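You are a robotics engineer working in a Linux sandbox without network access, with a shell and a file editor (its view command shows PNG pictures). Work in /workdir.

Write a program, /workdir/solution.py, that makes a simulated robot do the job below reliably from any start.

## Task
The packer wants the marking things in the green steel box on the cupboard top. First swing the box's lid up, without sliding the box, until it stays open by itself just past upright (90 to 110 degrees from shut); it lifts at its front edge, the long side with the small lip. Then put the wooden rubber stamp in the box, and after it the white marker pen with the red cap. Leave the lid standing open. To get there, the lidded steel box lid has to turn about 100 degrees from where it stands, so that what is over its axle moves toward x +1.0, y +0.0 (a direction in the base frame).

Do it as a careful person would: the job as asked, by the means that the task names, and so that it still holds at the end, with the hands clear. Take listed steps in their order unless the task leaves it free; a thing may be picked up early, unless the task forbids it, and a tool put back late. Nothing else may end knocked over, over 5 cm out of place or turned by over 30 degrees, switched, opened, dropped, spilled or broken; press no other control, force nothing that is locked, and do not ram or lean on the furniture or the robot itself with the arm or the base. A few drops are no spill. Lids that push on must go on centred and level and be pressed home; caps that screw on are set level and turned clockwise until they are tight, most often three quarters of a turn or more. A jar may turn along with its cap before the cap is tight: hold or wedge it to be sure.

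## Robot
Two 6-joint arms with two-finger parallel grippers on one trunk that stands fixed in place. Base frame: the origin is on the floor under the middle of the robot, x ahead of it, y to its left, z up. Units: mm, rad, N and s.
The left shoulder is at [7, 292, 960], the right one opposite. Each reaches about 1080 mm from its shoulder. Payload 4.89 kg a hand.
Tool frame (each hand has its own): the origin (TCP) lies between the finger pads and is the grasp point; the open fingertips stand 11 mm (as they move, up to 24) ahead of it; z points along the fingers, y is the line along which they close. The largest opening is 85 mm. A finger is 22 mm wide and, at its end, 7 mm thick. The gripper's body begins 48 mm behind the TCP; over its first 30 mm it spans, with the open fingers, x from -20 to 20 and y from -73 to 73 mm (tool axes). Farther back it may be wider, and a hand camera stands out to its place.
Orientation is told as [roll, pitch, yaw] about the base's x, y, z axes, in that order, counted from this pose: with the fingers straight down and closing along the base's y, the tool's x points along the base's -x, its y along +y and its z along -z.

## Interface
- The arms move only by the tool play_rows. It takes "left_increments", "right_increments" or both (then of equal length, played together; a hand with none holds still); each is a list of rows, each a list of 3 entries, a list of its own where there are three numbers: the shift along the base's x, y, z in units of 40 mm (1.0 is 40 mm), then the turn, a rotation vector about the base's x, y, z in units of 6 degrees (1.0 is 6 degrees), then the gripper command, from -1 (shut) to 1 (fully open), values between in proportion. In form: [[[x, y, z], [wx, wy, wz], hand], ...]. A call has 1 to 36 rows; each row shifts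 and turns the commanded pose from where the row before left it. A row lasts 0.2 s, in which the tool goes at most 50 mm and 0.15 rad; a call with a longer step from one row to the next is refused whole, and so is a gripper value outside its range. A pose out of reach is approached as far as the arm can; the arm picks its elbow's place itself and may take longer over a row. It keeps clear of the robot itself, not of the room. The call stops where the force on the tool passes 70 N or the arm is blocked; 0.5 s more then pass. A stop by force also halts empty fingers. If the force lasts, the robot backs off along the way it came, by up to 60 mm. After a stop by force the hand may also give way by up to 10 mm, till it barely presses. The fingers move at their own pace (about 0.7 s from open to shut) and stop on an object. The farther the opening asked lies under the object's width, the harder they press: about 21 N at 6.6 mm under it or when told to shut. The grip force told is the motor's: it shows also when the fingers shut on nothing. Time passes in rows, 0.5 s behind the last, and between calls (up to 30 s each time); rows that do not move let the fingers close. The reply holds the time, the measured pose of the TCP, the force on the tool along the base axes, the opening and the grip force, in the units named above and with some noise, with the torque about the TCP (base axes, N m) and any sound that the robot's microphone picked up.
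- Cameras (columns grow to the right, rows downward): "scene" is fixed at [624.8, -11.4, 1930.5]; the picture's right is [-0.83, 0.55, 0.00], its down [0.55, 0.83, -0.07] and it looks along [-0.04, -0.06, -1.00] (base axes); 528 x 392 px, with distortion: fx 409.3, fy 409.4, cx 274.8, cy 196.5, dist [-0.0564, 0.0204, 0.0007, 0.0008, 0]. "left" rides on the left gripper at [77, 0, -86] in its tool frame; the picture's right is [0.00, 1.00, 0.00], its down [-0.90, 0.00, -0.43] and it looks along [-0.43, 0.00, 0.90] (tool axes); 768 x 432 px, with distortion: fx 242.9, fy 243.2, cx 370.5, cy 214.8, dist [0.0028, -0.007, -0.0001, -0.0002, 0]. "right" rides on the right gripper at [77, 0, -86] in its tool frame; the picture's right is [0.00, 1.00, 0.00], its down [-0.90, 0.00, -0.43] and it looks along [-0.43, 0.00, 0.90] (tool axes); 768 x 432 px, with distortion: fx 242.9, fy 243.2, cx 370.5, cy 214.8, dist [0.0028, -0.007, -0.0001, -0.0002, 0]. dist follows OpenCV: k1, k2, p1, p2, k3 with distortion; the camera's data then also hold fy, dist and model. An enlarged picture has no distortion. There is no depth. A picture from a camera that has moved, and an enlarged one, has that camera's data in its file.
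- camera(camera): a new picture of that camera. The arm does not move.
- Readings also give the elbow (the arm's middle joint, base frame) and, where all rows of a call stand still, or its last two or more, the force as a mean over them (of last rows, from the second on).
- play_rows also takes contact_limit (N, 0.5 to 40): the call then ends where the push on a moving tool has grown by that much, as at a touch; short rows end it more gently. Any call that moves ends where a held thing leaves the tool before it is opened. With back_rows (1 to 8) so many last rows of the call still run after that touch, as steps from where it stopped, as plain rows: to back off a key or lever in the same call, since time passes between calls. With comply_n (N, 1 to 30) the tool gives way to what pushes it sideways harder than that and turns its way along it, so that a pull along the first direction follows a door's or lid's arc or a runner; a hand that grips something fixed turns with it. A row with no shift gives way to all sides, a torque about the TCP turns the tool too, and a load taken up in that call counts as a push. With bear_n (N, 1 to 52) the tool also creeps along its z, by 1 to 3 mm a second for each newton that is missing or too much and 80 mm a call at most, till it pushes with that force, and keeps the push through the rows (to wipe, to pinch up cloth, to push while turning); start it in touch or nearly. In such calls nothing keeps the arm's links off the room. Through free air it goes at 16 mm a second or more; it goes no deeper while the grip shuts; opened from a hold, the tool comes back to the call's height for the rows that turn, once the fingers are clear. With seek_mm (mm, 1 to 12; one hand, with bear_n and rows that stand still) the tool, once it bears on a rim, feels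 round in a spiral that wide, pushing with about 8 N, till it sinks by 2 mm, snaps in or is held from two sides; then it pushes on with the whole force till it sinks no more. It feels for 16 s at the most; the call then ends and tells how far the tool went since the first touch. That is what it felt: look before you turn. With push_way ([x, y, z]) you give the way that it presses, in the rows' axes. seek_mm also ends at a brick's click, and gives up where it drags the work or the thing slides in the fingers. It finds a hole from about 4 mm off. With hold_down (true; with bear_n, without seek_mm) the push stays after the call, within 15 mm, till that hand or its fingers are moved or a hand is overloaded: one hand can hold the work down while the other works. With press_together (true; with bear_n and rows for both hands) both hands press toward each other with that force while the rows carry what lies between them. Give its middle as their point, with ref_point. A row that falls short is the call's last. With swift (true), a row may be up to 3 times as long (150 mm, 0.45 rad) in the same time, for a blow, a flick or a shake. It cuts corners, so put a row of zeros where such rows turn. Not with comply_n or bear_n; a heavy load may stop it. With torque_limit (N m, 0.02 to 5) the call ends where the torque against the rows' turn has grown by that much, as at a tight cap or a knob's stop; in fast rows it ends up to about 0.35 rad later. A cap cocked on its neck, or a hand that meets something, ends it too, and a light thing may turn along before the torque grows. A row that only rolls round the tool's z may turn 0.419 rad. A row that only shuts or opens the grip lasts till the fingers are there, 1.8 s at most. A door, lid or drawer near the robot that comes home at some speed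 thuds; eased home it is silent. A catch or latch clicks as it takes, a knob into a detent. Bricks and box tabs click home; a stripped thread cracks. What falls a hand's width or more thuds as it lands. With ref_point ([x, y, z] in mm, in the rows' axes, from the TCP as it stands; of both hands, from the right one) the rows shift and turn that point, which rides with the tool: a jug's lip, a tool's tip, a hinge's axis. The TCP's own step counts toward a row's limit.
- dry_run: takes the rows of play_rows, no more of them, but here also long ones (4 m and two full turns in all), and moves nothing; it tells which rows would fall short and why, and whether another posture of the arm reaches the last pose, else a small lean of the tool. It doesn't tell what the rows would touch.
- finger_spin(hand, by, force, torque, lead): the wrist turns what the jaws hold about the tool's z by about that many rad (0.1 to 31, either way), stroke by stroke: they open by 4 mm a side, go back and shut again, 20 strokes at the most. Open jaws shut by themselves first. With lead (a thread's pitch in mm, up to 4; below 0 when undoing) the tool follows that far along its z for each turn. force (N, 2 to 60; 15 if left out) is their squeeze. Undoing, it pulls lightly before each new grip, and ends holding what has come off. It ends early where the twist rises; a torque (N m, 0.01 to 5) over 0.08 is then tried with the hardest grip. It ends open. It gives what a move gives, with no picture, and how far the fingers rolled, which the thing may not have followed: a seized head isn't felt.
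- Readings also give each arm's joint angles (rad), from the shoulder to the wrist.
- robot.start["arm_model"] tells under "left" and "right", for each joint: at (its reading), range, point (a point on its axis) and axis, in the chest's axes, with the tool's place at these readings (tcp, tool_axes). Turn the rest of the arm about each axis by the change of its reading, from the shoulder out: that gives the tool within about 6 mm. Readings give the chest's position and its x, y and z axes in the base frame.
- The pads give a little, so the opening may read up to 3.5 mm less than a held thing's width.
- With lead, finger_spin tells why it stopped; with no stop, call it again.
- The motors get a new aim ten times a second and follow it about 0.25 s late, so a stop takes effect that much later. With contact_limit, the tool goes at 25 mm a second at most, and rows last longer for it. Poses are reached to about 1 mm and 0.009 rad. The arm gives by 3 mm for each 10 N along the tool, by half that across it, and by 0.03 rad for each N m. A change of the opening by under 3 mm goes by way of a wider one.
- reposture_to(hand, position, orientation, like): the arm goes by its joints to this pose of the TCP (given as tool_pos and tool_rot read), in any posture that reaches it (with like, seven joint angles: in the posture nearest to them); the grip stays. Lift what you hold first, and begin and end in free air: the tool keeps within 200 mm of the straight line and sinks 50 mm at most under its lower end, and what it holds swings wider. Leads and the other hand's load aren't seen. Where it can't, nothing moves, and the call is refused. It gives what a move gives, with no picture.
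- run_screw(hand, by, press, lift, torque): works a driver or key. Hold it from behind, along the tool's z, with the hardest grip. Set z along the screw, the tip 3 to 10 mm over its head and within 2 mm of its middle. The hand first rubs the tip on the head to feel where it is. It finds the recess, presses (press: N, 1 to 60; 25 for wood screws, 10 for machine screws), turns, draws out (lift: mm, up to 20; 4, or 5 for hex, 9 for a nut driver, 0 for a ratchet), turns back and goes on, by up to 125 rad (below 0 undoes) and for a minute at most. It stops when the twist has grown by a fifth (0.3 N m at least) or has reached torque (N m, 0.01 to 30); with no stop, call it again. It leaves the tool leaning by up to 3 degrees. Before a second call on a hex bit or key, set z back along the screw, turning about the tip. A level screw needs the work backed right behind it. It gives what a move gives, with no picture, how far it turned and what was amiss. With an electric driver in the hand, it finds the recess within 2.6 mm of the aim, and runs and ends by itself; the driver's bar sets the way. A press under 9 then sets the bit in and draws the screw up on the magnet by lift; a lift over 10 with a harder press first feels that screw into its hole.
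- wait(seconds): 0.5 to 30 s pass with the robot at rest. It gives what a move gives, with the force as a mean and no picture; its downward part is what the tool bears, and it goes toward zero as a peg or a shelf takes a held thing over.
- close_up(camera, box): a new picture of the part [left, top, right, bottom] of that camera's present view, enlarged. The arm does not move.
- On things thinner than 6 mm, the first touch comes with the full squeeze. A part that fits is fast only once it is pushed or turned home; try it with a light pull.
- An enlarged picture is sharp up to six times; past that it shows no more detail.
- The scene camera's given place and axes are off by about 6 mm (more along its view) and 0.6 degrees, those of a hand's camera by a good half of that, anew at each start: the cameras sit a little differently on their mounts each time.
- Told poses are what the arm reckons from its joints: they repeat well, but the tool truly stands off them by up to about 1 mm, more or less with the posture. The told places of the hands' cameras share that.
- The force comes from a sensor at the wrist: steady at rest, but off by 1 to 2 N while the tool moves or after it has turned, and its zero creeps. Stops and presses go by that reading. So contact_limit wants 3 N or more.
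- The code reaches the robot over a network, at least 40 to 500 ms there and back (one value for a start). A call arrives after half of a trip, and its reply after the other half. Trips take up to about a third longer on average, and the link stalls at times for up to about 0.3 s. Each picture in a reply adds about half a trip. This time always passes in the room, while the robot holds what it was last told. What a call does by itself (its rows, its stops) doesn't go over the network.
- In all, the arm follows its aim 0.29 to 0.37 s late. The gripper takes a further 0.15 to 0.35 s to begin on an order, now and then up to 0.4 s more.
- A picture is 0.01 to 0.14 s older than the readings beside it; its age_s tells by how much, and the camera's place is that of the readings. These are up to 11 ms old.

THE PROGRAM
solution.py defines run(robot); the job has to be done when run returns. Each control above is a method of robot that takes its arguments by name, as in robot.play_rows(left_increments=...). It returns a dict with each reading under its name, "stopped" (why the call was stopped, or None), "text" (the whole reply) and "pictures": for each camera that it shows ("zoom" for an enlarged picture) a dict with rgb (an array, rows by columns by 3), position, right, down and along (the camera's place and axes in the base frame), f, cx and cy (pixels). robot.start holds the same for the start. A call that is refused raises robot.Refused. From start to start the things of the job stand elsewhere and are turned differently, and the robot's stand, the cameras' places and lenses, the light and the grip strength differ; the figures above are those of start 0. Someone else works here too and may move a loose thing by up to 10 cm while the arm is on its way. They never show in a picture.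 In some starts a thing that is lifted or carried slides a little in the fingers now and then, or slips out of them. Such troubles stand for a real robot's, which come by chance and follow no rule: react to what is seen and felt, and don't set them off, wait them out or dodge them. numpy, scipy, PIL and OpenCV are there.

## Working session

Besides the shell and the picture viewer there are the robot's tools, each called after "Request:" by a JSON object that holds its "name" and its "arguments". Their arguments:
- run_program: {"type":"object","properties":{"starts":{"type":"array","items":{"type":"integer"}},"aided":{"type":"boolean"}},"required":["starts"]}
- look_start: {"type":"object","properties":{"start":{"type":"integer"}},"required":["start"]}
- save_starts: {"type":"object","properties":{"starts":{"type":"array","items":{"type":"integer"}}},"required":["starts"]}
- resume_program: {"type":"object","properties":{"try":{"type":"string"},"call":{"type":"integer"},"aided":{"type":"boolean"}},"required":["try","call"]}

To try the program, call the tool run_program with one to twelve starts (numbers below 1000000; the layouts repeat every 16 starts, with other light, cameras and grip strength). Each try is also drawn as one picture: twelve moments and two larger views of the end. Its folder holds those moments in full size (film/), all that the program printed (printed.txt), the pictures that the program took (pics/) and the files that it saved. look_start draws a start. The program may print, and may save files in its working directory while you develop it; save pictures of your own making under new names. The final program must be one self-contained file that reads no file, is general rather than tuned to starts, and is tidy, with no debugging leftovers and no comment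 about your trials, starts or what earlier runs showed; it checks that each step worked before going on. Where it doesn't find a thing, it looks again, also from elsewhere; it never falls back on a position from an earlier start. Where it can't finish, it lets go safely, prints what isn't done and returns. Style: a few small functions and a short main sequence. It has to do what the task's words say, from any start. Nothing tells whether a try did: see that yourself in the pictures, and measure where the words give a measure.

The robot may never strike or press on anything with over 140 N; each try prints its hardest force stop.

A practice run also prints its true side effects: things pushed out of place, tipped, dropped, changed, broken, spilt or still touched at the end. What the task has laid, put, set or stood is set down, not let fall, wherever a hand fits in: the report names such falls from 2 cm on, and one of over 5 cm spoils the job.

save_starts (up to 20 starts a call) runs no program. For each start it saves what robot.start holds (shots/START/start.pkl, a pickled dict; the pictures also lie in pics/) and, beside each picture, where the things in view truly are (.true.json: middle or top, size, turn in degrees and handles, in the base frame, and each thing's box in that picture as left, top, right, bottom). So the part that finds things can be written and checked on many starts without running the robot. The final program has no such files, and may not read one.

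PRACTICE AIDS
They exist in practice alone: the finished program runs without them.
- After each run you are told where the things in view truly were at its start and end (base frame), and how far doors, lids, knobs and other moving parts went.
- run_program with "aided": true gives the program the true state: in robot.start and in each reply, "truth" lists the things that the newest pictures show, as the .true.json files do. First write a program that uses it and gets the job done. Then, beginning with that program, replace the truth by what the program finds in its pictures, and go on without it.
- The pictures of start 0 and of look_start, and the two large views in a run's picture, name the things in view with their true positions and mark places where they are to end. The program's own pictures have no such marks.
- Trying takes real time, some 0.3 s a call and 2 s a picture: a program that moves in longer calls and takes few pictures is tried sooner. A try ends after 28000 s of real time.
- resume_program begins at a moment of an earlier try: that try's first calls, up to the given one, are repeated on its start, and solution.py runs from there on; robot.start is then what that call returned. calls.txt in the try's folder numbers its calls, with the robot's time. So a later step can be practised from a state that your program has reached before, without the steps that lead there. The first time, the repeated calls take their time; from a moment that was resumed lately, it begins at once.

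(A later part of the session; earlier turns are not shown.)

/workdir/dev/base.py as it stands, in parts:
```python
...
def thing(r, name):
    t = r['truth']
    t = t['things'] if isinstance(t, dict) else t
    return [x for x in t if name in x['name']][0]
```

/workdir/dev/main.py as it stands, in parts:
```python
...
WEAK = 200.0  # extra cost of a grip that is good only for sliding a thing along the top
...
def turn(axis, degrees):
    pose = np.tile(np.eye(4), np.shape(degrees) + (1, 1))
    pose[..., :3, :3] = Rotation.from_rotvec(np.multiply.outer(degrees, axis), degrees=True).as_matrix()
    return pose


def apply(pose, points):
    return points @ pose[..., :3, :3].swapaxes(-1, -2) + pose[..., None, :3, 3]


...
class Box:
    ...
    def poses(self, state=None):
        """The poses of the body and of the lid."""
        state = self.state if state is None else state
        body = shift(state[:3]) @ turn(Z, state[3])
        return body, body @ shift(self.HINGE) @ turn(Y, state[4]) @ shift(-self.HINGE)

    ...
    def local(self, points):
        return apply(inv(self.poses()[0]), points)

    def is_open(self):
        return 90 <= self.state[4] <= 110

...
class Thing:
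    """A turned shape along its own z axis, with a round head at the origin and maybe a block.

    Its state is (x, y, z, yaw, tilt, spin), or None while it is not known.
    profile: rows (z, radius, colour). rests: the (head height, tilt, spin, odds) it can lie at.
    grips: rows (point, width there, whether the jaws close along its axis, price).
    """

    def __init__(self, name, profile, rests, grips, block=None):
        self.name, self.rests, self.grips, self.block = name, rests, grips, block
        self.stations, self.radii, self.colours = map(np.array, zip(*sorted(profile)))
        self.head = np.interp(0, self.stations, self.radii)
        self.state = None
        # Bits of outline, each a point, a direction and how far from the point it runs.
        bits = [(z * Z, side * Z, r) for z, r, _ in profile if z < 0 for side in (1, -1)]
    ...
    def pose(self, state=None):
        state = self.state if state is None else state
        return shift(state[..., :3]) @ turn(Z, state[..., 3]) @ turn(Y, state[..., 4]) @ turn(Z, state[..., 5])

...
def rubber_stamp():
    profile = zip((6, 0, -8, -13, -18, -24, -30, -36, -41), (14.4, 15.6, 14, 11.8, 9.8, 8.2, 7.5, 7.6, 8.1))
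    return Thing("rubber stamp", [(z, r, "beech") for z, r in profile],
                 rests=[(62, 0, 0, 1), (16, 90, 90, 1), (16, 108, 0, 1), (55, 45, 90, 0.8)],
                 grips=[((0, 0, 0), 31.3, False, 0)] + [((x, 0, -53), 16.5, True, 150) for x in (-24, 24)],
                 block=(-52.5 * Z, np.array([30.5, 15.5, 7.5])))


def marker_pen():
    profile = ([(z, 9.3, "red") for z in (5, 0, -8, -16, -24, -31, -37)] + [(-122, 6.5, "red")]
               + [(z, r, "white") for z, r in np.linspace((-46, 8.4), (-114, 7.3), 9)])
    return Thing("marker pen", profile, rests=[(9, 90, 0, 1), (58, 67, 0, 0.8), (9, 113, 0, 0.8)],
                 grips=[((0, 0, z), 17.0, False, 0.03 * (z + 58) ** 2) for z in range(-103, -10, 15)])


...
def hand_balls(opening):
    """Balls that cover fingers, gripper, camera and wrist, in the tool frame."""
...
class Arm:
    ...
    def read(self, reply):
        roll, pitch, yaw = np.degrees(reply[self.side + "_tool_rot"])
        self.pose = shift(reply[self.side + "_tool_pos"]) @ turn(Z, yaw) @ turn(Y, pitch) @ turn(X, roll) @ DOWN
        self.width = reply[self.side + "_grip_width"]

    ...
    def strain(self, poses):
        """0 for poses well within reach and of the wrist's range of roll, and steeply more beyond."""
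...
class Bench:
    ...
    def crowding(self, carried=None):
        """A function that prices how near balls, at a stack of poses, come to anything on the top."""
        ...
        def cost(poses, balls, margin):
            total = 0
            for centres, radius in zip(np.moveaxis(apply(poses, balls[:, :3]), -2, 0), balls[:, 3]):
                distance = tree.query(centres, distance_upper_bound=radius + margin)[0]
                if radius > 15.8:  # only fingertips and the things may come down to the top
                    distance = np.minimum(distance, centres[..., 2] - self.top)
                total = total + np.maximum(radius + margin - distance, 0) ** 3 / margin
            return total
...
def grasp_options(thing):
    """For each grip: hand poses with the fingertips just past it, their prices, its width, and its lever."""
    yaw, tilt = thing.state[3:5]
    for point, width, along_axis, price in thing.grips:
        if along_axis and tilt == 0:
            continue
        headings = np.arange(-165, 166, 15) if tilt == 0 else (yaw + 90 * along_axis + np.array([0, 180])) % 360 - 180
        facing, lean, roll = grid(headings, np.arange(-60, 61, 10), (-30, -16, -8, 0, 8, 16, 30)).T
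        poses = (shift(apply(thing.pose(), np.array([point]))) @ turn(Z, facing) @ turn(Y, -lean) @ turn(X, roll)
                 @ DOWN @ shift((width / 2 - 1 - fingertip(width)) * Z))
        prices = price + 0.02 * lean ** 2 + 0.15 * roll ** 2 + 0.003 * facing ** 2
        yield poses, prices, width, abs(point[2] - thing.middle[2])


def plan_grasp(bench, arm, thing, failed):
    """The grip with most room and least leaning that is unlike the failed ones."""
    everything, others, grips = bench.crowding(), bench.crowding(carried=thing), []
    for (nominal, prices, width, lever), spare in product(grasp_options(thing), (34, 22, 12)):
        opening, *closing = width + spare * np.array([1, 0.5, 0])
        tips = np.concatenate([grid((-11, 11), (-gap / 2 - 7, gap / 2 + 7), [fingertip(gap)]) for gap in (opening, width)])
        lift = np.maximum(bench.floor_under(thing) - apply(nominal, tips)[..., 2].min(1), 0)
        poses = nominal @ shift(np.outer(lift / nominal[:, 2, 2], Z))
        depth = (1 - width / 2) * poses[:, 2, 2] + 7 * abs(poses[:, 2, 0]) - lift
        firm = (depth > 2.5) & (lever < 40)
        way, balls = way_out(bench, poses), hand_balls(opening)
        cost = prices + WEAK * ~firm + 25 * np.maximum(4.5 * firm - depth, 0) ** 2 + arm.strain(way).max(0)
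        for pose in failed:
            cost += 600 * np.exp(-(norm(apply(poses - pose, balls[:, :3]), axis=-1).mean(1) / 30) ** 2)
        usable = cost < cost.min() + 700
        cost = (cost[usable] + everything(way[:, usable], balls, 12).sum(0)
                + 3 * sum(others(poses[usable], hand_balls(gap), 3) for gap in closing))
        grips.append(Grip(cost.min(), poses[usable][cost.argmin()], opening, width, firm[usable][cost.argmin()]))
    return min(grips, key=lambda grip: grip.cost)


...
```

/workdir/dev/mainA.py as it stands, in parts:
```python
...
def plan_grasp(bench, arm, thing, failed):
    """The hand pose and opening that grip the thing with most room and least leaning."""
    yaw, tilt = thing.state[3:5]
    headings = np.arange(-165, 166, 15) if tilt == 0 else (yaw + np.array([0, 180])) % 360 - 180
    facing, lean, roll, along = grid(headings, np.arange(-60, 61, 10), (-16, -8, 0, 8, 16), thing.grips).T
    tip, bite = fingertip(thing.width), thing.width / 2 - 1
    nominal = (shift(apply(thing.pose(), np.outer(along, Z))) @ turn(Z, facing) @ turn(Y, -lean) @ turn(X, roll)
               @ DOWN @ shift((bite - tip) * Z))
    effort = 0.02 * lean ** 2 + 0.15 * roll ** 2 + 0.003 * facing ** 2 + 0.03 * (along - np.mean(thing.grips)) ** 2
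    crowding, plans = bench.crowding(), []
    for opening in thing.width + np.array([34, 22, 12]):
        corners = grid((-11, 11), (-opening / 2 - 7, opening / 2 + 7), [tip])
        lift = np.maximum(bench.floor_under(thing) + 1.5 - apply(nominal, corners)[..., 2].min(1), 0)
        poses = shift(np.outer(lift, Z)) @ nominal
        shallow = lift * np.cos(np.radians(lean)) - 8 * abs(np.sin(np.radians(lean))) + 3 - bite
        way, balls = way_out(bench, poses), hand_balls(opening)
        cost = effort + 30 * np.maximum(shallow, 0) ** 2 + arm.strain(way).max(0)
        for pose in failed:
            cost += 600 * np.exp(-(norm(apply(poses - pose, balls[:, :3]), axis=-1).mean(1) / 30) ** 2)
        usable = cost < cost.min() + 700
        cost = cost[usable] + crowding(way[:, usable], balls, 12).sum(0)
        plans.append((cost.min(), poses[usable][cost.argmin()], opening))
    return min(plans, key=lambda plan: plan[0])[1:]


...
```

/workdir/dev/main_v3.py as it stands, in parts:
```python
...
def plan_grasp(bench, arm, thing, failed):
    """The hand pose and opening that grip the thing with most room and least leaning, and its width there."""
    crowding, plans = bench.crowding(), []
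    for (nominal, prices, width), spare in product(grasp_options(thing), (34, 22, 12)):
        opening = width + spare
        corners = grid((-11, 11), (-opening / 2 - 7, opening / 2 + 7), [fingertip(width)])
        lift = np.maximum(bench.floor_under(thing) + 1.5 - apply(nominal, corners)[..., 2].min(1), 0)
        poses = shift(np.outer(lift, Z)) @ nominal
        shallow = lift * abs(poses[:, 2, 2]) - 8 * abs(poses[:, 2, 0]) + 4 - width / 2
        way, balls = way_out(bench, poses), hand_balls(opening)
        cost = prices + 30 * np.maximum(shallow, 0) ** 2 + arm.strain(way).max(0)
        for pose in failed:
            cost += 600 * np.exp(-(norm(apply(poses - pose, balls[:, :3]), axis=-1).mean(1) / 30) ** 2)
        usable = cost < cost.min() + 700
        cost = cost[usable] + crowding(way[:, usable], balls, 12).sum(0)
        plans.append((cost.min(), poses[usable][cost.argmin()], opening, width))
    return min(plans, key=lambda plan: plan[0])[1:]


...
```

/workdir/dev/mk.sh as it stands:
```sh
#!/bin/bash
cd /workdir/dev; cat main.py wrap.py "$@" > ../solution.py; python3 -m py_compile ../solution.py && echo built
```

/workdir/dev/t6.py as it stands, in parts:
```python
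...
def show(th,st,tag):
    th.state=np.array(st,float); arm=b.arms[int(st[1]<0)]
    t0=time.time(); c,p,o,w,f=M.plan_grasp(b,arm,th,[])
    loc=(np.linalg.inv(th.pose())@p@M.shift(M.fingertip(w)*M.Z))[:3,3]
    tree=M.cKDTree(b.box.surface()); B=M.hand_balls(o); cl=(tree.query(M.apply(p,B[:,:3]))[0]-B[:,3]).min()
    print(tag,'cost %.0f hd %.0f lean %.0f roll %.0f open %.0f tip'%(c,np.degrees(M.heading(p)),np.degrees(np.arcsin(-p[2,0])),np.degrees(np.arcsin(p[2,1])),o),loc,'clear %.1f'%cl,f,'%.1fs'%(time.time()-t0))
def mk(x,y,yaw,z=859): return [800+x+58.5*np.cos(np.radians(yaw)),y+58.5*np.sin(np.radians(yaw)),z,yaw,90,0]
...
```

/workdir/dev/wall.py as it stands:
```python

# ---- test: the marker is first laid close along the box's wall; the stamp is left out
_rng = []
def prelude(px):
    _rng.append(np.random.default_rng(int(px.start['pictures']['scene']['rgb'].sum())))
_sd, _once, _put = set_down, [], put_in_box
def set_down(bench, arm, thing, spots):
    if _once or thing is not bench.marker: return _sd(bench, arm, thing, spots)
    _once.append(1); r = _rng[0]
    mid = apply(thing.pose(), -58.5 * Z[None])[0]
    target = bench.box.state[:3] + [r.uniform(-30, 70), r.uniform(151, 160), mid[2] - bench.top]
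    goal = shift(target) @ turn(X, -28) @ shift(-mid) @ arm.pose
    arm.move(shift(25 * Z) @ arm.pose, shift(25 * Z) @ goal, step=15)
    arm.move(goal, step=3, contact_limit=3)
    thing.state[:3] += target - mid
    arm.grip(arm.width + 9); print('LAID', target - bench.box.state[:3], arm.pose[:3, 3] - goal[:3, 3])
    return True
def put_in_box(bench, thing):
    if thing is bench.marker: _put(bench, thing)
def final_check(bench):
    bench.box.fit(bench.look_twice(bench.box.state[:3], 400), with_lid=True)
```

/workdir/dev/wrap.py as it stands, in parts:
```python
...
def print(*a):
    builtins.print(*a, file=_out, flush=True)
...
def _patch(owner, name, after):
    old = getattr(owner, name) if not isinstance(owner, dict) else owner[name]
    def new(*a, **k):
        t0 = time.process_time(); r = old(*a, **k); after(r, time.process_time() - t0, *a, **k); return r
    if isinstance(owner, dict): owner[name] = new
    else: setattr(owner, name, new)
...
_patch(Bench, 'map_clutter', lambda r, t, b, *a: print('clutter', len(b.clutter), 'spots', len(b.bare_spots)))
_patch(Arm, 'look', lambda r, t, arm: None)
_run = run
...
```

```bash
cd /workdir/dev; python3 - <<'EOF'
s=open('main.py').read()
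def rep(a,b,n=1):
    global s
    assert s.count(a)==n,(a,s.count(a))
    s=s.replace(a,b)
rep('''    def is_open(self):
''','''    def divides(self, points):
        """For each set of points, whether the box's wall stands between them."""
        points = self.local(points)
        inside = (abs(points[..., :2]) < [78, 118]).all(-1)
        return inside.any(-1) & ~inside.all(-1) & (points[..., 2] < 53).all(-1)

    def is_open(self):
''')
rep("    everything, others, grips = bench.crowding(), bench.crowding(carried=thing), []\n","    crowding, grips = bench.crowding(), []\n")
rep("        opening, *closing = width + spare * np.array([1, 0.5, 0])\n","        opening = width + spare\n")
rep('''        cost = prices + WEAK * ~firm + 25 * np.maximum(4.5 * firm - depth, 0) ** 2 + arm.strain(way).max(0)
''','''        cost = (prices + WEAK * ~firm + 25 * np.maximum(4.5 * firm - depth, 0) ** 2 + arm.strain(way).max(0)
                + 5000 * bench.box.divides(apply(poses, tips[:4])))
''')
rep('''        cost = (cost[usable] + everything(way[:, usable], balls, 12).sum(0)
                + 3 * sum(others(poses[usable], hand_balls(gap), 3) for gap in closing))
''','''        cost = cost[usable] + crowding(way[:, usable], balls, 12).sum(0)
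''')
open('main.py','w').write(s)
EOF
export OMP_NUM_THREADS=1 OPENBLAS_NUM_THREADS=1; python3 t6.py | sed -n 3,14p
sed -i 's/r.uniform(151, 160)/r.uniform(140, 163)/' wall.py; ./mk.sh wall.py
```

```text
('out', 0, 168, 180) cost 114 hd -0 lean -0 roll -16 open 39 tip [  3.3   1.  -58. ] clear 4.1 True 0.3s
('out', 0, 160, 180) cost 261 hd -3 lean 10 roll -16 open 29 tip [  2.    0.6 -58.3] clear 0.8 True 0.3s
('out', 0, 153, 180) cost 393 hd -0 lean -0 roll -30 open 29 tip [ -1.1  -0.6 -73. ] clear 10.7 False 0.2s
('out', 27, 155, 180) cost 392 hd -0 lean -0 roll -30 open 29 tip [ -1.1  -0.6 -73. ] clear 12.3 False 0.2s
('out', 68, 156, 180) cost 393 hd -0 lean -0 roll -30 open 29 tip [ -1.1  -0.6 -73. ] clear 10.8 False 0.2s
('out', -30, 153, 180) cost 315 hd -6 lean 50 roll -5 open 29 tip [ -0.9  -0.2 -27. ] clear 1.4 True 0.2s
('out', 0, 145, 180) cost 496 hd -16 lean 30 roll -26 open 29 tip [ -5.3  -3.5 -55. ] clear 4.5 False 0.2s
('out', 0, 140, 180) cost 725 hd -24 lean 50 roll -19 open 29 tip [-5.9 -5.3 -5.9] clear 2.7 False 0.1s
('out', 0, 134, 180) cost 1295 hd -24 lean 50 roll -19 open 29 tip [-5.9 -5.3 -5.9] clear -2.6 False 0.1s
('out', 0, 128, 180) cost 5000 hd -0 lean -0 roll 0 open 51 tip [  7.5   0.  -58. ] clear 13.1 True 0.3s
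('out', -41, 149, -159) cost 189 hd 24 lean -10 roll -16 open 29 tip [  2.    0.6 -87.7] clear 4.4 True 0.2s
('out', -18, 155, -161) cost 155 hd 22 lean -10 roll -16 open 29 tip [  2.    0.6 -87.7] clear 8.7 True 0.3s
built
```

Request:
{"name": "run_program", "arguments": {"starts": [119,120,121,122], "aided": true}}

```text
start 119: the program ran to its end; ended at 189 s after 90 calls; force stops 0; side effects: none; picture: runs/039_start119/film.png
truly, at the start (base frame, mm): lidded steel box lid middle [848.0, 0.0, 926.0], turned to -0.0 degrees (shut 0.0, open 105.0); rubber stamp middle [949.0, -431.0, 889.0], turned -180.0 degrees; marker pen middle [850.0, 240.0, 859.0], turned -180.0 degrees
truly, at the end (base frame, mm): lidded steel box lid middle [980.0, 0.0, 984.0], turned to 105.0 degrees (shut 0.0, open 105.0); rubber stamp middle [949.0, -431.0, 889.0], turned -180.0 degrees; cash box top [850.0, 0.0, 854.0], turned -90.0 degrees; marker pen middle [850.0, 54.0, 864.0], turned -144.0 degrees
truly, parts that move: lidded steel box lid turns from 0 (shut) to 105 (open) degrees: -0 at the start, -0 to 105 on the way, 105 at the end; kitchen scale tare button slides from 0 (shut) to 2 (open) mm: -0 at the start, -0 to -0 on the way, -0 at the end; right packing cupboard door turns from 0 (shut) to 108 (open) degrees: 0 at the start, 0 to 0 on the way, 0 at the end; left packing cupboard door turns from 0 (shut) to 108 (open) degrees: 0 at the start, 0 to 0 on the way, 0 at the end

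start 120: the program ran to its end; ended at 422 s after 170 calls; force stops 0; side effects: cash box was pushed out of place; picture: runs/039_start120/film.png
truly, at the start (base frame, mm): lidded steel box lid middle [798.0, -50.0, 926.0], turned to -0.0 degrees (shut 0.0, open 105.0); rubber stamp middle [957.0, -422.0, 889.0], turned -20.0 degrees; marker pen middle [800.0, 190.0, 859.0], turned 180.0 degrees
truly, at the end (base frame, mm): lidded steel box lid middle [890.0, -202.0, 984.0], turned to 105.0 degrees (shut 0.0, open 105.0); rubber stamp middle [957.0, -422.0, 889.0], turned -20.0 degrees; cash box top [760.0, -194.0, 854.0], turned -93.0 degrees; marker pen middle [788.0, -184.0, 864.0], turned -102.0 degrees
truly, parts that move: lidded steel box lid turns from 0 (shut) to 105 (open) degrees: -0 at the start, -0 to 105 on the way, 105 at the end; kitchen scale tare button slides from 0 (shut) to 2 (open) mm: -0 at the start, -0 to -0 on the way, -0 at the end; right packing cupboard door turns from 0 (shut) to 108 (open) degrees: 0 at the start, 0 to 0 on the way, 0 at the end; left packing cupboard door turns from 0 (shut) to 108 (open) degrees: 0 at the start, 0 to 0 on the way, 0 at the end

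start 121: the program ran to its end; ended at 221 s after 92 calls; force stops 0; side effects: none; picture: runs/039_start121/film.png
truly, at the start (base frame, mm): lidded steel box lid middle [798.0, 0.0, 926.0], turned to -0.0 degrees (shut 0.0, open 105.0); rubber stamp middle [837.0, -178.0, 889.0], turned 159.0 degrees; marker pen middle [800.0, 240.0, 859.0], turned 180.0 degrees
truly, at the end (base frame, mm): lidded steel box lid middle [930.0, -2.0, 984.0], turned to 105.0 degrees (shut 0.0, open 105.0); rubber stamp middle [837.0, -178.0, 889.0], turned 159.0 degrees; cash box top [800.0, -2.0, 854.0], turned -90.0 degrees; marker pen middle [812.0, 35.0, 863.0], turned 128.0 degrees
truly, parts that move: lidded steel box lid turns from 0 (shut) to 105 (open) degrees: -0 at the start, -0 to 105 on the way, 105 at the end; kitchen scale tare button slides from 0 (shut) to 2 (open) mm: -0 at the start, -0 to -0 on the way, -0 at the end; right packing cupboard door turns from 0 (shut) to 108 (open) degrees: 0 at the start, 0 to 0 on the way, 0 at the end; left packing cupboard door turns from 0 (shut) to 108 (open) degrees: 0 at the start, 0 to 0 on the way, 0 at the end

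start 122: the program ran to its end; ended at 371 s after 178 calls; force stops 0; side effects: none; picture: runs/039_start122/film.png
truly, at the start (base frame, mm): lidded steel box lid middle [748.0, -50.0, 926.0], turned to -0.0 degrees (shut 0.0, open 105.0); rubber stamp middle [714.0, -259.0, 889.0], turned 167.0 degrees; marker pen middle [750.0, 190.0, 859.0], turned -180.0 degrees
truly, at the end (base frame, mm): lidded steel box lid middle [880.0, -51.0, 984.0], turned to 105.0 degrees (shut 0.0, open 105.0); rubber stamp middle [714.0, -259.0, 889.0], turned 167.0 degrees; cash box top [750.0, -51.0, 854.0], turned -90.0 degrees; marker pen middle [749.0, -34.0, 864.0], turned 133.0 degrees; order card middle [738.0, -420.0, 851.0], turned -86.0 degrees
truly, parts that move: lidded steel box lid turns from 0 (shut) to 105 (open) degrees: -0 at the start, -0 to 105 on the way, 105 at the end; kitchen scale tare button slides from 0 (shut) to 2 (open) mm: -0 at the start, -0 to -0 on the way, -0 at the end; spray bottle trigger turns from 0 (shut) to 20 (open) degrees: -0 at the start, -0 to -0 on the way, -0 at the end; right packing cupboard door turns from 0 (shut) to 108 (open) degrees: 0 at the start, 0 to 0 on the way, 0 at the end; left packing cupboard door turns from 0 (shut) to 108 (open) degrees: 0 at the start, 0 to 0 on the way, 0 at the end
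```

```bash
cd /workdir/dev; cat > ev2.sh <<'EOF'
#!/bin/bash
grep -v "recheck\|ROUTE\|clutter" /workdir/runs/$1/dev.txt | sed -n "${2:-/LAID/},\$p" | sed 's/ pen//; s/  */ /g; s/stopped in row//; s/([a-z]* hand): the force on the tool changed by as much as//; s/(.err.*//' | cut -c1-140
EOF
chmod +x ev2.sh; for s in 119 121; do echo == $s; ./ev2.sh 039_start$s | head -16; done; echo == 120; ./ev2.sh 039_start120
```

```text
== 119
LAID [-13.5 148.3 9. ] [-0.1 0.3 8.4]
#56 find marker [0.63, 0.29, 0.61] [777.4 140.5 858.1 179. 90. 0. ] err [-1.1 -0.4 -1.9] true [837. 140. 860.] tilt 54 yaw 179.0 
#56 GRASP left [772.4 157. 879.8] hd -21 lean 48 open [29. 17. 0.] cost 588 roll -23 0.1s
 #60 STOP left  20  [769.9 158.4 880.4] F [0.5, -0.1, 0.0] w 29.2
#62 picked True width 16.4 [769.5 159.3 880.5] hd -21 lean 48
#64 SLID [769.6 204. 880.5] hd -21 lean 48
#70 find marker [0.6, 0.27, 0.56] [781.6 189.2 858.1 173.1 90. 0. ] err [-0.3 -1.9 -1.9] true [840. 184. 860.] tilt 54 yaw 173.0 
#70 GRASP left [836.3 185.2 876.5] hd -8 lean 13 open [39. 17. 1.] cost 14 roll -8 0.2s
 #74 STOP left  21  [835.7 189.3 877.3] F [0.3, -0.1, 0.3] w 38.9
#76 picked True width 16.8 [835.6 189.2 877.4] hd -8 lean 13
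#76 PLACE [846.4 50.9 881.7] hd 37 lean 13 1.0s
 #78 STOP left  12  [846.1 51.2 881.4] F [-0.2, 0.1, 0.8] w 16.8
#79 set down [846.1 51.2 881.4] hd 37 lean 13
#85 box True [850.8 0.6 849.1 -0.1 105.4] 
#85 find marker [0.61, 0.31, 0.56] [ 806.2 18.6 858.1 -142.6 90. 0. ] err [ 2.6 0.1 -5.9] true [850. 54. 864.] tilt 36 yaw -144.0 
#85 GRASP left [849.3 51.6 878.6] hd 37 lean 10 open [51. 17. 1.] cost 7 roll 0 0.3s
== 121
LAID [ 61.8 140.3 9. ] [0.5 0.4 5.2]
#57 box True [799.5 -2.5 850. -0. 105.2] 
#57 find marker [0.59, 0.28, 0.53] [799.6 137.8 859. 178.4 90. 0. ] err [-3.9 -1.9 -0. ] true [862. 138. 859.] tilt 0 yaw 179.0 
#57 GRASP left [809.8 153.9 880.7] hd -22 lean 48 open [29. 17. 0.] cost 743 roll -23 0.2s
#63 picked True width 18.0 [810.2 155. 880.2] hd -21 lean 48
#65 SLID [809.4 198.7 881.2] hd -22 lean 49
#71 box True [799.1 -2.5 850. -0.1 105.2] 
#71 find marker [0.63, 0.3, 0.48] [803.4 190.5 859. 159.7 90. 0. ] err [-2.7 -2.8 -0. ] true [861. 173. 859.] tilt 18 yaw 162.0 
#71 GRASP left [841.6 179.2 877.4] hd -22 lean 13 open [39. 17. 1.] cost 25 roll -8 0.2s
#77 picked True width 18.4 [840.8 179.2 877.9] hd -22 lean 13
#77 PLACE [798.1 50.7 882.2] hd -52 lean 13 1.1s
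 #79 STOP left  12  [798.2 51.1 882. ] F [0.1, -0.4, 0.8] w 17.6
#80 set down [798.2 51.1 882. ] hd -52 lean 13
#86 box True [798.4 -2.2 850. -0. 105.2] 
#86 find marker [0.64, 0.34, 0.54] [775.5 79.4 859. 126.3 90. 0. ] err [-1.9 -2.7 -4. ] true [812. 35. 863.] tilt 18 yaw 128.0 
#86 GRASP left [809.8 32.7 878. ] hd -54 lean 0 open [51. 17. 1.] cost 9 roll 0 0.3s
== 120
LAID [ 30.7 160.8 9. ] [ 0.1 -0.2 4.6]
#57 find marker [0.63, 0.29, 0.56] [776. 103.8 859.8 178.8 90. 0. ] err [ 0.4 -0.4 0.8] true [834. 103. 859.] tilt 18 yaw 179.0 
#57 GRASP left [820.9 118.4 883.1] hd -17 lean 41 open [29. 17. 0.] cost 445 roll -26 0.2s
#64 picked False width 28.9 [817.3 120.2 888.8] hd -17 lean 42
#70 find marker [0.63, 0.29, 0.51] [777.1 102.7 859.8 178.6 90. 0. ] err [ 1.5 -1.8 0.8] true [834. 103. 859.] tilt 18 yaw 178.0 
#70 GRASP left [772.2 119.2 881.6] hd -22 lean 48 open [29. 17. 0.] cost 537 roll -23 0.3s
 #76 STOP left  1 (left hand): the held thing left the tool; the commanded p [766.3 120.4 883.2] F [-0.5, -0.3, 0.1] w 0.0
#77 picked False width 28.9 [766.3 120.4 883.1] hd -22 lean 48
#83 find marker [0.51, 0.3, 0.44] [784.3 99.3 859.8 168.6 90. 0. ] err [ 0.6 0.7 -0.2] true [841. 87. 860.] tilt 54 yaw 166.0 
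#83 GRASP left [786.2 119.4 877.2] hd 142 lean 64 open [51. 17. 0.] cost 564 roll 14 0.1s
#91 picked False width 51.1 [784. 123.9 885.1] hd 142 lean 65
#97 find marker [0.5, 0.27, 0.41] [791.1 106.4 859.8 163.4 90. 0. ] err [-0.8 1.7 -0.2] true [848. 88. 860.] tilt 54 yaw 161.0 
#97 GRASP left [833.9 110.7 881.6] hd 143 lean 48 open [29. 17. 0.] cost 559 roll 23 0.1s
#105 picked False width 28.9 [836.8 113.2 887.8] hd 143 lean 49
#111 find marker [0.49, 0.28, 0.41] [791.8 103.4 859.8 164.9 90. 0. ] err [ 0.3 2.2 -0.2] true [848. 86. 860.] tilt 69 yaw 162.0 
#111 GRASP left [848.9 105. 881.6] hd -35 lean 48 open [29. 17. 0.] cost 770 roll -23 0.1s
#119 picked False width 28.9 [845.7 106.5 888.6] hd -36 lean 49
#125 find marker [0.47, 0.27, 0.38] [793.2 103.3 859.8 164.5 90. 0. ] err [ 0.6 1.7 -0.2] true [849. 86. 860.] tilt 72 yaw 162.0 
#125 GRASP left [802.1 109. 877.4] hd -28 lean 52 open [29. 17. 1.] cost 869 roll -10 0.1s
#132 picked True width 18.7 [798.2 110.7 877.8] hd -27 lean 52
#132 PLACE [796.6 -13.2 882.1] hd -72 lean 52 0.7s
 #133 STOP left  24 (left hand): the held thing left the tool; the commanded [796.5 -15. 929.8] F [-1.7, 2.6, -0.6] w 0.0
The marker slipped from the fingers; looking for it.
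#134 set down [796.6 -14.8 929.6] hd -66 lean 52
#141 box True [ 761.3 -194.3 850.8 -3.8 105.9] 
#141 find marker [0.5, 0.26, 0.46] [792.3 -29.6 859.8 150.7 90. 0. ] err [ 2.3 1.8 -0.2] true [841. -60. 860.] tilt 126 yaw 149.0 
#141 GRASP right [798.2 -28.6 873.3] hd 144 lean 60 open [39. 17. 1.] cost 208 roll 4 0.2s
#142 picked False width 39.4 [ 682.2 -21.5 1090.9] hd 135 lean 58
#148 find marker [0.48, 0.27, 0.42] [791.8 -30. 859.8 151. 90. 0. ] err [ 1.9 1.6 -0.2] true [841. -60. 860.] tilt 126 yaw 149.0 
#148 GRASP right [801.7 -26.5 877.5] hd -41 lean 52 open [51. 17. 1.] cost 237 roll -10 0.2s
#155 picked True width 17.9 [800.1 -26.8 878.5] hd -42 lean 52
#155 PLACE [ 773.2 -235.5 882.8] hd 78 lean 52 1.0s
 #158 STOP right  13  [ 774.2 -235.8 882.2] F [0.2, 0.5, 0.1] w 17.9
#159 set down [ 774.2 -235.8 882.2] hd 78 lean 52
#165 box True [ 761.9 -194.4 850.8 -3.7 105.9] 
#165 find marker [0.64, 0.34, 0.61] [ 779.4 -243.5 859.8 -99.5 90. 0. ] err [ 1. -1.8 -4.2] true [ 788. -184. 864.] tilt 108 yaw -102.0 
#165 GRASP right [ 785.9 -204.7 880.4] hd 81 lean 10 open [39. 17. 1.] cost 77 roll 0 0.4s
Done: put the marker in the box
#169 box True [ 761.7 -194.9 850.8 -3.6 106.2] 
Done: check the result
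END {'rubber stamp': ([957.0, -422.0, 889.0], 0), 'marker': ([788.0, -184.0, 864.0], 108)}
calls 170 clock 422.0
```

```bash
cd /workdir/dev; ./ev2.sh 039_start122 | grep -v "box True"
```

```text
LAID [ 1.4 144.2 9. ] [0.3 0.2 6.7]
#56 find marker [0.61, 0.29, 0.55] [691.4 91.8 858.8 177.4 90. 0. ] err [-0.2 -1.9 -0.2] true [750. 91. 859.] tilt 0 yaw 179.0 
#56 GRASP left [701.9 107.7 880.6] hd -23 lean 48 open [29. 17. 0.] cost 591 roll -23 0.1s
#62 picked True width 20.5 [701.8 103.9 881.4] hd -23 lean 48
 #63 STOP left  3  w [701.3 108. 881.9] F [-1.3, 5.7, 4.0] w 19.5
#64 SLID [701.1 107.9 882. ] hd -22 lean 48
#70 find marker [0.58, 0.28, 0.51] [690.8 99.6 858.8 171. 90. 0. ] err [-1.4 -0.6 -0.2] true [750. 91. 859.] tilt 0 yaw 171.0 
#70 GRASP left [717.8 111.9 880.6] hd -29 lean 48 open [29. 17. 0.] cost 472 roll -23 0.2s
#77 picked True width 20.5 [716.4 111.2 881.8] hd -29 lean 49
 #78 STOP left  3  w [716.3 117.1 884.1] F [-1.4, 3.9, 5.0] w 16.4
#79 SLID [716.3 117.1 884.2] hd -29 lean 49
#85 find marker [0.59, 0.28, 0.53] [692.7 112.4 858.8 164. 90. 0. ] err [-0.1 -0.7 -0.2] true [749. 97. 859.] tilt 18 yaw 164.0 
#85 GRASP left [713.9 113.1 880.2] hd -22 lean 25 open [29. 17. 1.] cost 295 roll -15 0.2s
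#91 picked True width 18.9 [712.3 114.2 880.5] hd -21 lean 25
#91 PLACE [726.5 -10.7 884.8] hd -51 lean 25 1.2s
 #92 STOP left  11 (left hand): the held thing left the tool; the commanded [712.2 113.1 950.1] F [1.3, 0.2, -1.1] w 0.0
The marker slipped from the fingers; looking for it.
#93 set down [711.9 113. 950.1] hd -45 lean 25
#99 find marker [0.59, 0.28, 0.57] [674.3 107.4 858.8 170. 90. 0. ] err [-0.1 0.3 -0.2] true [732. 97. 859.] tilt 162 yaw 170.0 
#99 GRASP left [682.6 114. 876.5] hd -22 lean 52 open [29. 17. 1.] cost 334 roll -10 0.2s
 #103 STOP left  21  [678.2 114.9 876.8] F [0.0, 0.0, 0.4] w 28.8
#106 picked False width 28.8 [678.3 114.4 876.9] hd -23 lean 52
#112 find marker [0.58, 0.29, 0.55] [674.9 109.7 858.8 165.5 90. 0. ] err [ 0.6 0. -0.2] true [731. 95. 859.] tilt 162 yaw 163.0 
#112 GRASP left [696.2 110.9 880.2] hd -20 lean 25 open [29. 17. 1.] cost 424 roll -15 0.2s
 #116 STOP left  20  [693.6 113.3 880.3] F [0.0, 0.0, 0.6] w 28.8
#118 picked True width 20.8 [693.7 113.6 880.3] hd -20 lean 25
#118 PLACE [725.2 -9.8 884.6] hd -50 lean 25 1.1s
 #119 STOP left  11 (left hand): the held thing left the tool; the commanded [694.4 112.8 951. ] F [0.9, 0.3, -1.1] w 0.0
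The marker slipped from the fingers; looking for it.
#120 set down [694.3 112.8 950.5] hd -44 lean 25
#126 find marker [0.58, 0.26, 0.57] [655.7 102.1 858.8 169.3 90. 0. ] err [-0.9 0.3 -1.2] true [714. 91. 860.] tilt 72 yaw 169.0 
#126 GRASP left [648.9 99.8 874.9] hd -5 lean 50 open [39. 17. 0.] cost 431 roll 5 0.1s
#129 picked False width 38.8 [588.8 100.3 925.8] hd -4 lean 50
#135 find marker [0.55, 0.27, 0.48] [656.4 102. 858.8 168.1 90. 0. ] err [-0.3 -1.1 -1.2] true [714. 91. 860.] tilt 72 yaw 169.0 
#135 GRASP left [642.5 96.3 873.6] hd -178 lean 61 open [51. 17. 0.] cost 506 roll -8 0.1s
#136 picked False width 51.1 [ 535.2 90.3 1091.2] hd 167 lean 60
#142 find marker [0.56, 0.26, 0.5] [655.7 101.5 858.8 169.2 90. 0. ] err [-0.8 -0.4 -1.2] true [714. 91. 860.] tilt 72 yaw 169.0 
#142 GRASP left [696.5 107.7 882.2] hd -16 lean 31 open [29. 17. 0.] cost 501 roll -29 0.1s
#149 picked True width 16.4 [696.6 108.8 883. ] hd -16 lean 31
 #150 STOP left  4  w [697.7 119.7 888.7] F [-1.0, 3.9, 9.3] w 3.7
#151 SLID [697.6 119.4 889. ] hd -17 lean 32
#157 find marker [0.57, 0.26, 0.53] [657.9 109.9 858.8 166.4 90. 0. ] err [-0.2 -0.9 -1.2] true [715. 97. 860.] tilt 54 yaw 165.0 
#157 GRASP left [683. 110. 879.6] hd -16 lean 19 open [29. 17. 1.] cost 454 roll -16 0.1s
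 #161 STOP left  20  [680.8 112.7 879.7] F [-0.1, -0.3, 0.5] w 29.1
#163 picked True width 17.7 [680.8 112.7 879.7] hd -16 lean 18
#163 PLACE [727.2 -3.3 884. ] hd -46 lean 18 0.7s
 #165 STOP left  13  [727.4 -3.6 883.6] F [0.0, -0.3, 1.2] w 18.0
#166 set down [727.3 -3.7 884. ] hd -47 lean 19
#172 find marker [0.63, 0.34, 0.57] [711.1 7.7 858.8 132.5 90. 0. ] err [ 1.6 -1.4 -5.2] true [749. -34. 864.] tilt 54 yaw 133.0 
Done: put the marker in the box
Done: check the result
END {'rubber stamp': ([714.0, -259.0, 889.0], 0), 'marker': ([749.0, -34.0, 864.0], 54)}
calls 178 clock 370.9
```

```bash
cd /workdir/dev; python3 - <<'EOF'
s=open('main.py').read()
def rep(a,b,n=1):
    global s
    assert s.count(a)==n,(a,s.count(a))
    s=s.replace(a,b)
rep("turn(Z, facing) @ turn(Y, -lean) @ turn(X, roll)","turn(Z, facing) @ turn(X, roll) @ turn(Y, -lean)")
rep("    grips: rows (point, width there, whether the jaws close along its axis, price).\n",
    "    grips: rows (point, width there, whether the jaws close along its axis, whether it may be lifted there, price).\n")
rep("grips=[((0, 0, 0), 31.3, False, 0)] + [((x, 0, -53), 16.5, True, 150) for x in (-24, 24)],",
    "grips=[((0, 0, 0), 31.3, False, True, 0)] + [((x, 0, -53), 16.5, True, True, 150) for x in (-24, 24)],")
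rep("grips=[((0, 0, z), 17.0, False, 0.03 * (z + 58) ** 2) for z in range(-103, -10, 15)])",
    "grips=[((0, 0, off - 58), 17.0, False, abs(off) < 20, 0.03 * off ** 2) for off in range(-45, 46, 15)])")
rep('''    """For each grip: hand poses with the fingertips just past it, their prices, its width, and its lever."""''',
    '''    """For each grip: hand poses with the fingertips just past it, their prices, its width, and if it may lift."""''')
rep("for point, width, along_axis, price in thing.grips:","for point, width, along_axis, may_lift, price in thing.grips:")
rep('''        prices = price + 0.02 * lean ** 2 + 0.15 * roll ** 2 + 0.003 * facing ** 2
        yield poses, prices, width, abs(point[2] - thing.middle[2])
''','''        yield poses, price + 0.02 * lean ** 2 + 0.15 * roll ** 2 + 0.003 * facing ** 2, width, may_lift
''')
rep("(nominal, prices, width, lever)","(nominal, prices, width, may_lift)")
rep("firm = (depth > 2.5) & (lever < 40)","firm = may_lift & (depth > 2.5)")
open('main.py','w').write(s)
w=open('wrap.py').read()
w=w.replace("_patch(Arm, 'look', lambda r, t, arm: None)","_patch(Arm, 'grip', lambda r, t, arm, o: o == 0 and print('   closed', arm.width, arm.pose[:3, 3]))")
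open('wrap.py','w').write(w)
t=open('t6.py').read()
t=t.replace("np.degrees(np.arcsin(-p[2,0])),","np.degrees(np.arctan2(-p[2,0],-p[2,2])),")
open('t6.py','w').write(t)
EOF
export OMP_NUM_THREADS=1 OPENBLAS_NUM_THREADS=1; python3 t6.py | sed -n 1,16p; ./mk.sh wall.py
```

```text
('out', 0, 240, 180) cost 0 hd -0 lean -0 roll 0 open 51 tip [  7.5   0.  -58. ] clear 47.6 True 0.2s
('out', 0, 183, 180) cost 13 hd -0 lean -0 roll -8 open 39 tip [  6.8   1.  -58. ] clear 9.6 True 0.2s
('out', 0, 168, 180) cost 114 hd -0 lean -0 roll -16 open 39 tip [  3.3   1.  -58. ] clear 4.1 True 0.2s
('out', 0, 160, 180) cost 266 hd -0 lean 10 roll -16 open 29 tip [  1.9   0.6 -73.4] clear 0.5 True 0.2s
('out', 0, 153, 180) cost 393 hd -0 lean -0 roll -30 open 29 tip [ -1.1  -0.6 -73. ] clear 10.7 False 0.2s
('out', 27, 155, 180) cost 392 hd -0 lean -0 roll -30 open 29 tip [ -1.1  -0.6 -73. ] clear 12.3 False 0.2s
('out', 68, 156, 180) cost 393 hd -0 lean -0 roll -30 open 29 tip [ -1.1  -0.6 -73. ] clear 10.8 False 0.2s
('out', -30, 153, 180) cost 377 hd -0 lean 50 roll -16 open 39 tip [-5.4 -1.5 -6.4] clear 5.3 False 0.2s
('out', 0, 145, 180) cost 512 hd -0 lean 10 roll -30 open 29 tip [ -2.8  -1.6 -57.4] clear 4.4 False 0.2s
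('out', 0, 140, 180) cost 867 hd -0 lean 10 roll -30 open 29 tip [ -2.8  -1.6 -57.4] clear -0.5 False 0.1s
('out', 0, 134, 180) cost 3488 hd -0 lean 60 roll -30 open 51 tip [-13.9  -8.   14.7] clear -4.2 False 0.2s
('out', 0, 128, 180) cost 5000 hd -0 lean -0 roll 0 open 51 tip [  7.5   0.  -58. ] clear 13.1 True 0.2s
('out', -41, 149, -159) cost 311 hd 21 lean -20 roll -16 open 39 tip [  -0.4   -0.1 -103.1] clear 8.8 False 0.2s
('out', -18, 155, -161) cost 195 hd 19 lean -10 roll -16 open 29 tip [  1.9   0.6 -72.6] clear 3.7 True 0.2s
('out', -34, 153, -164) cost 276 hd 16 lean -10 roll -16 open 29 tip [  1.9   0.6 -72.6] clear 0.4 True 0.3s
('out', -29, 168, -167) cost 86 hd 13 lean -0 roll -16 open 39 tip [  3.3   1.  -73. ] clear 7.8 True 0.4s
built
```

Request:
{"name": "run_program", "arguments": {"starts": [119,120,121,122], "aided": true}}

```text
start 119: the program ran to its end; ended at 338 s after 164 calls; force stops 0; side effects: none; picture: runs/040_start119/film.png
truly, at the start (base frame, mm): lidded steel box lid middle [848.0, 0.0, 926.0], turned to -0.0 degrees (shut 0.0, open 105.0); rubber stamp middle [949.0, -431.0, 889.0], turned -180.0 degrees; marker pen middle [850.0, 240.0, 859.0], turned -180.0 degrees
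truly, at the end (base frame, mm): lidded steel box lid middle [981.0, -1.0, 984.0], turned to 105.0 degrees (shut 0.0, open 105.0); rubber stamp middle [949.0, -431.0, 889.0], turned -180.0 degrees; cash box top [851.0, -1.0, 854.0], turned -90.0 degrees; marker pen middle [849.0, 137.0, 860.0], turned -178.0 degrees
truly, parts that move: lidded steel box lid turns from 0 (shut) to 105 (open) degrees: -0 at the start, -0 to 105 on the way, 105 at the end; kitchen scale tare button slides from 0 (shut) to 2 (open) mm: -0 at the start, -0 to -0 on the way, -0 at the end; right packing cupboard door turns from 0 (shut) to 108 (open) degrees: 0 at the start, 0 to 0 on the way, 0 at the end; left packing cupboard door turns from 0 (shut) to 108 (open) degrees: 0 at the start, 0 to 0 on the way, 0 at the end

start 120: the program ran to its end; ended at 375 s after 161 calls; force stops 0; side effects: none; picture: runs/040_start120/film.png
truly, at the start (base frame, mm): lidded steel box lid middle [798.0, -50.0, 926.0], turned to -0.0 degrees (shut 0.0, open 105.0); rubber stamp middle [957.0, -422.0, 889.0], turned -20.0 degrees; marker pen middle [800.0, 190.0, 859.0], turned 180.0 degrees
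truly, at the end (base frame, mm): lidded steel box lid middle [930.0, -50.0, 984.0], turned to 105.0 degrees (shut 0.0, open 105.0); rubber stamp middle [957.0, -422.0, 889.0], turned -20.0 degrees; cash box top [800.0, -50.0, 854.0], turned -90.0 degrees; marker pen middle [804.0, -10.0, 863.0], turned 137.0 degrees
truly, parts that move: lidded steel box lid turns from 0 (shut) to 105 (open) degrees: -0 at the start, -0 to 105 on the way, 105 at the end; kitchen scale tare button slides from 0 (shut) to 2 (open) mm: -0 at the start, -0 to -0 on the way, -0 at the end; right packing cupboard door turns from 0 (shut) to 108 (open) degrees: 0 at the start, 0 to 0 on the way, 0 at the end; left packing cupboard door turns from 0 (shut) to 108 (open) degrees: 0 at the start, 0 to 0 on the way, 0 at the end

start 121: the program ran to its end; ended at 356 s after 151 calls; force stops 0; side effects: none; picture: runs/040_start121/film.png
truly, at the start (base frame, mm): lidded steel box lid middle [798.0, 0.0, 926.0], turned to -0.0 degrees (shut 0.0, open 105.0); rubber stamp middle [837.0, -178.0, 889.0], turned 159.0 degrees; marker pen middle [800.0, 240.0, 859.0], turned 180.0 degrees
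truly, at the end (base frame, mm): lidded steel box lid middle [933.0, -3.0, 984.0], turned to 105.0 degrees (shut 0.0, open 105.0); rubber stamp middle [837.0, -178.0, 889.0], turned 159.0 degrees; cash box top [804.0, 1.0, 854.0], turned -92.0 degrees; marker pen middle [861.0, 131.0, 860.0], turned 179.0 degrees
truly, parts that move: lidded steel box lid turns from 0 (shut) to 105 (open) degrees: -0 at the start, -0 to 105 on the way, 105 at the end; kitchen scale tare button slides from 0 (shut) to 2 (open) mm: -0 at the start, -0 to -0 on the way, -0 at the end; right packing cupboard door turns from 0 (shut) to 108 (open) degrees: 0 at the start, 0 to 0 on the way, 0 at the end; left packing cupboard door turns from 0 (shut) to 108 (open) degrees: 0 at the start, 0 to 0 on the way, 0 at the end

start 122: the program ran to its end; ended at 323 s after 157 calls; force stops 0; side effects: none; picture: runs/040_start122/film.png
truly, at the start (base frame, mm): lidded steel box lid middle [748.0, -50.0, 926.0], turned to -0.0 degrees (shut 0.0, open 105.0); rubber stamp middle [714.0, -259.0, 889.0], turned 167.0 degrees; marker pen middle [750.0, 190.0, 859.0], turned -180.0 degrees
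truly, at the end (base frame, mm): lidded steel box lid middle [881.0, -52.0, 984.0], turned to 105.0 degrees (shut 0.0, open 105.0); rubber stamp middle [714.0, -259.0, 889.0], turned 167.0 degrees; cash box top [751.0, -53.0, 854.0], turned -89.0 degrees; marker pen middle [746.0, 84.0, 859.0], turned 179.0 degrees; order card middle [738.0, -420.0, 851.0], turned -86.0 degrees
truly, parts that move: lidded steel box lid turns from 0 (shut) to 105 (open) degrees: -0 at the start, -0 to 105 on the way, 105 at the end; kitchen scale tare button slides from 0 (shut) to 2 (open) mm: -0 at the start, -0 to -0 on the way, -0 at the end; spray bottle trigger turns from 0 (shut) to 20 (open) degrees: -0 at the start, -0 to -0 on the way, -0 at the end; right packing cupboard door turns from 0 (shut) to 108 (open) degrees: 0 at the start, 0 to 0 on the way, 0 at the end; left packing cupboard door turns from 0 (shut) to 108 (open) degrees: 0 at the start, 0 to 0 on the way, 0 at the end
```

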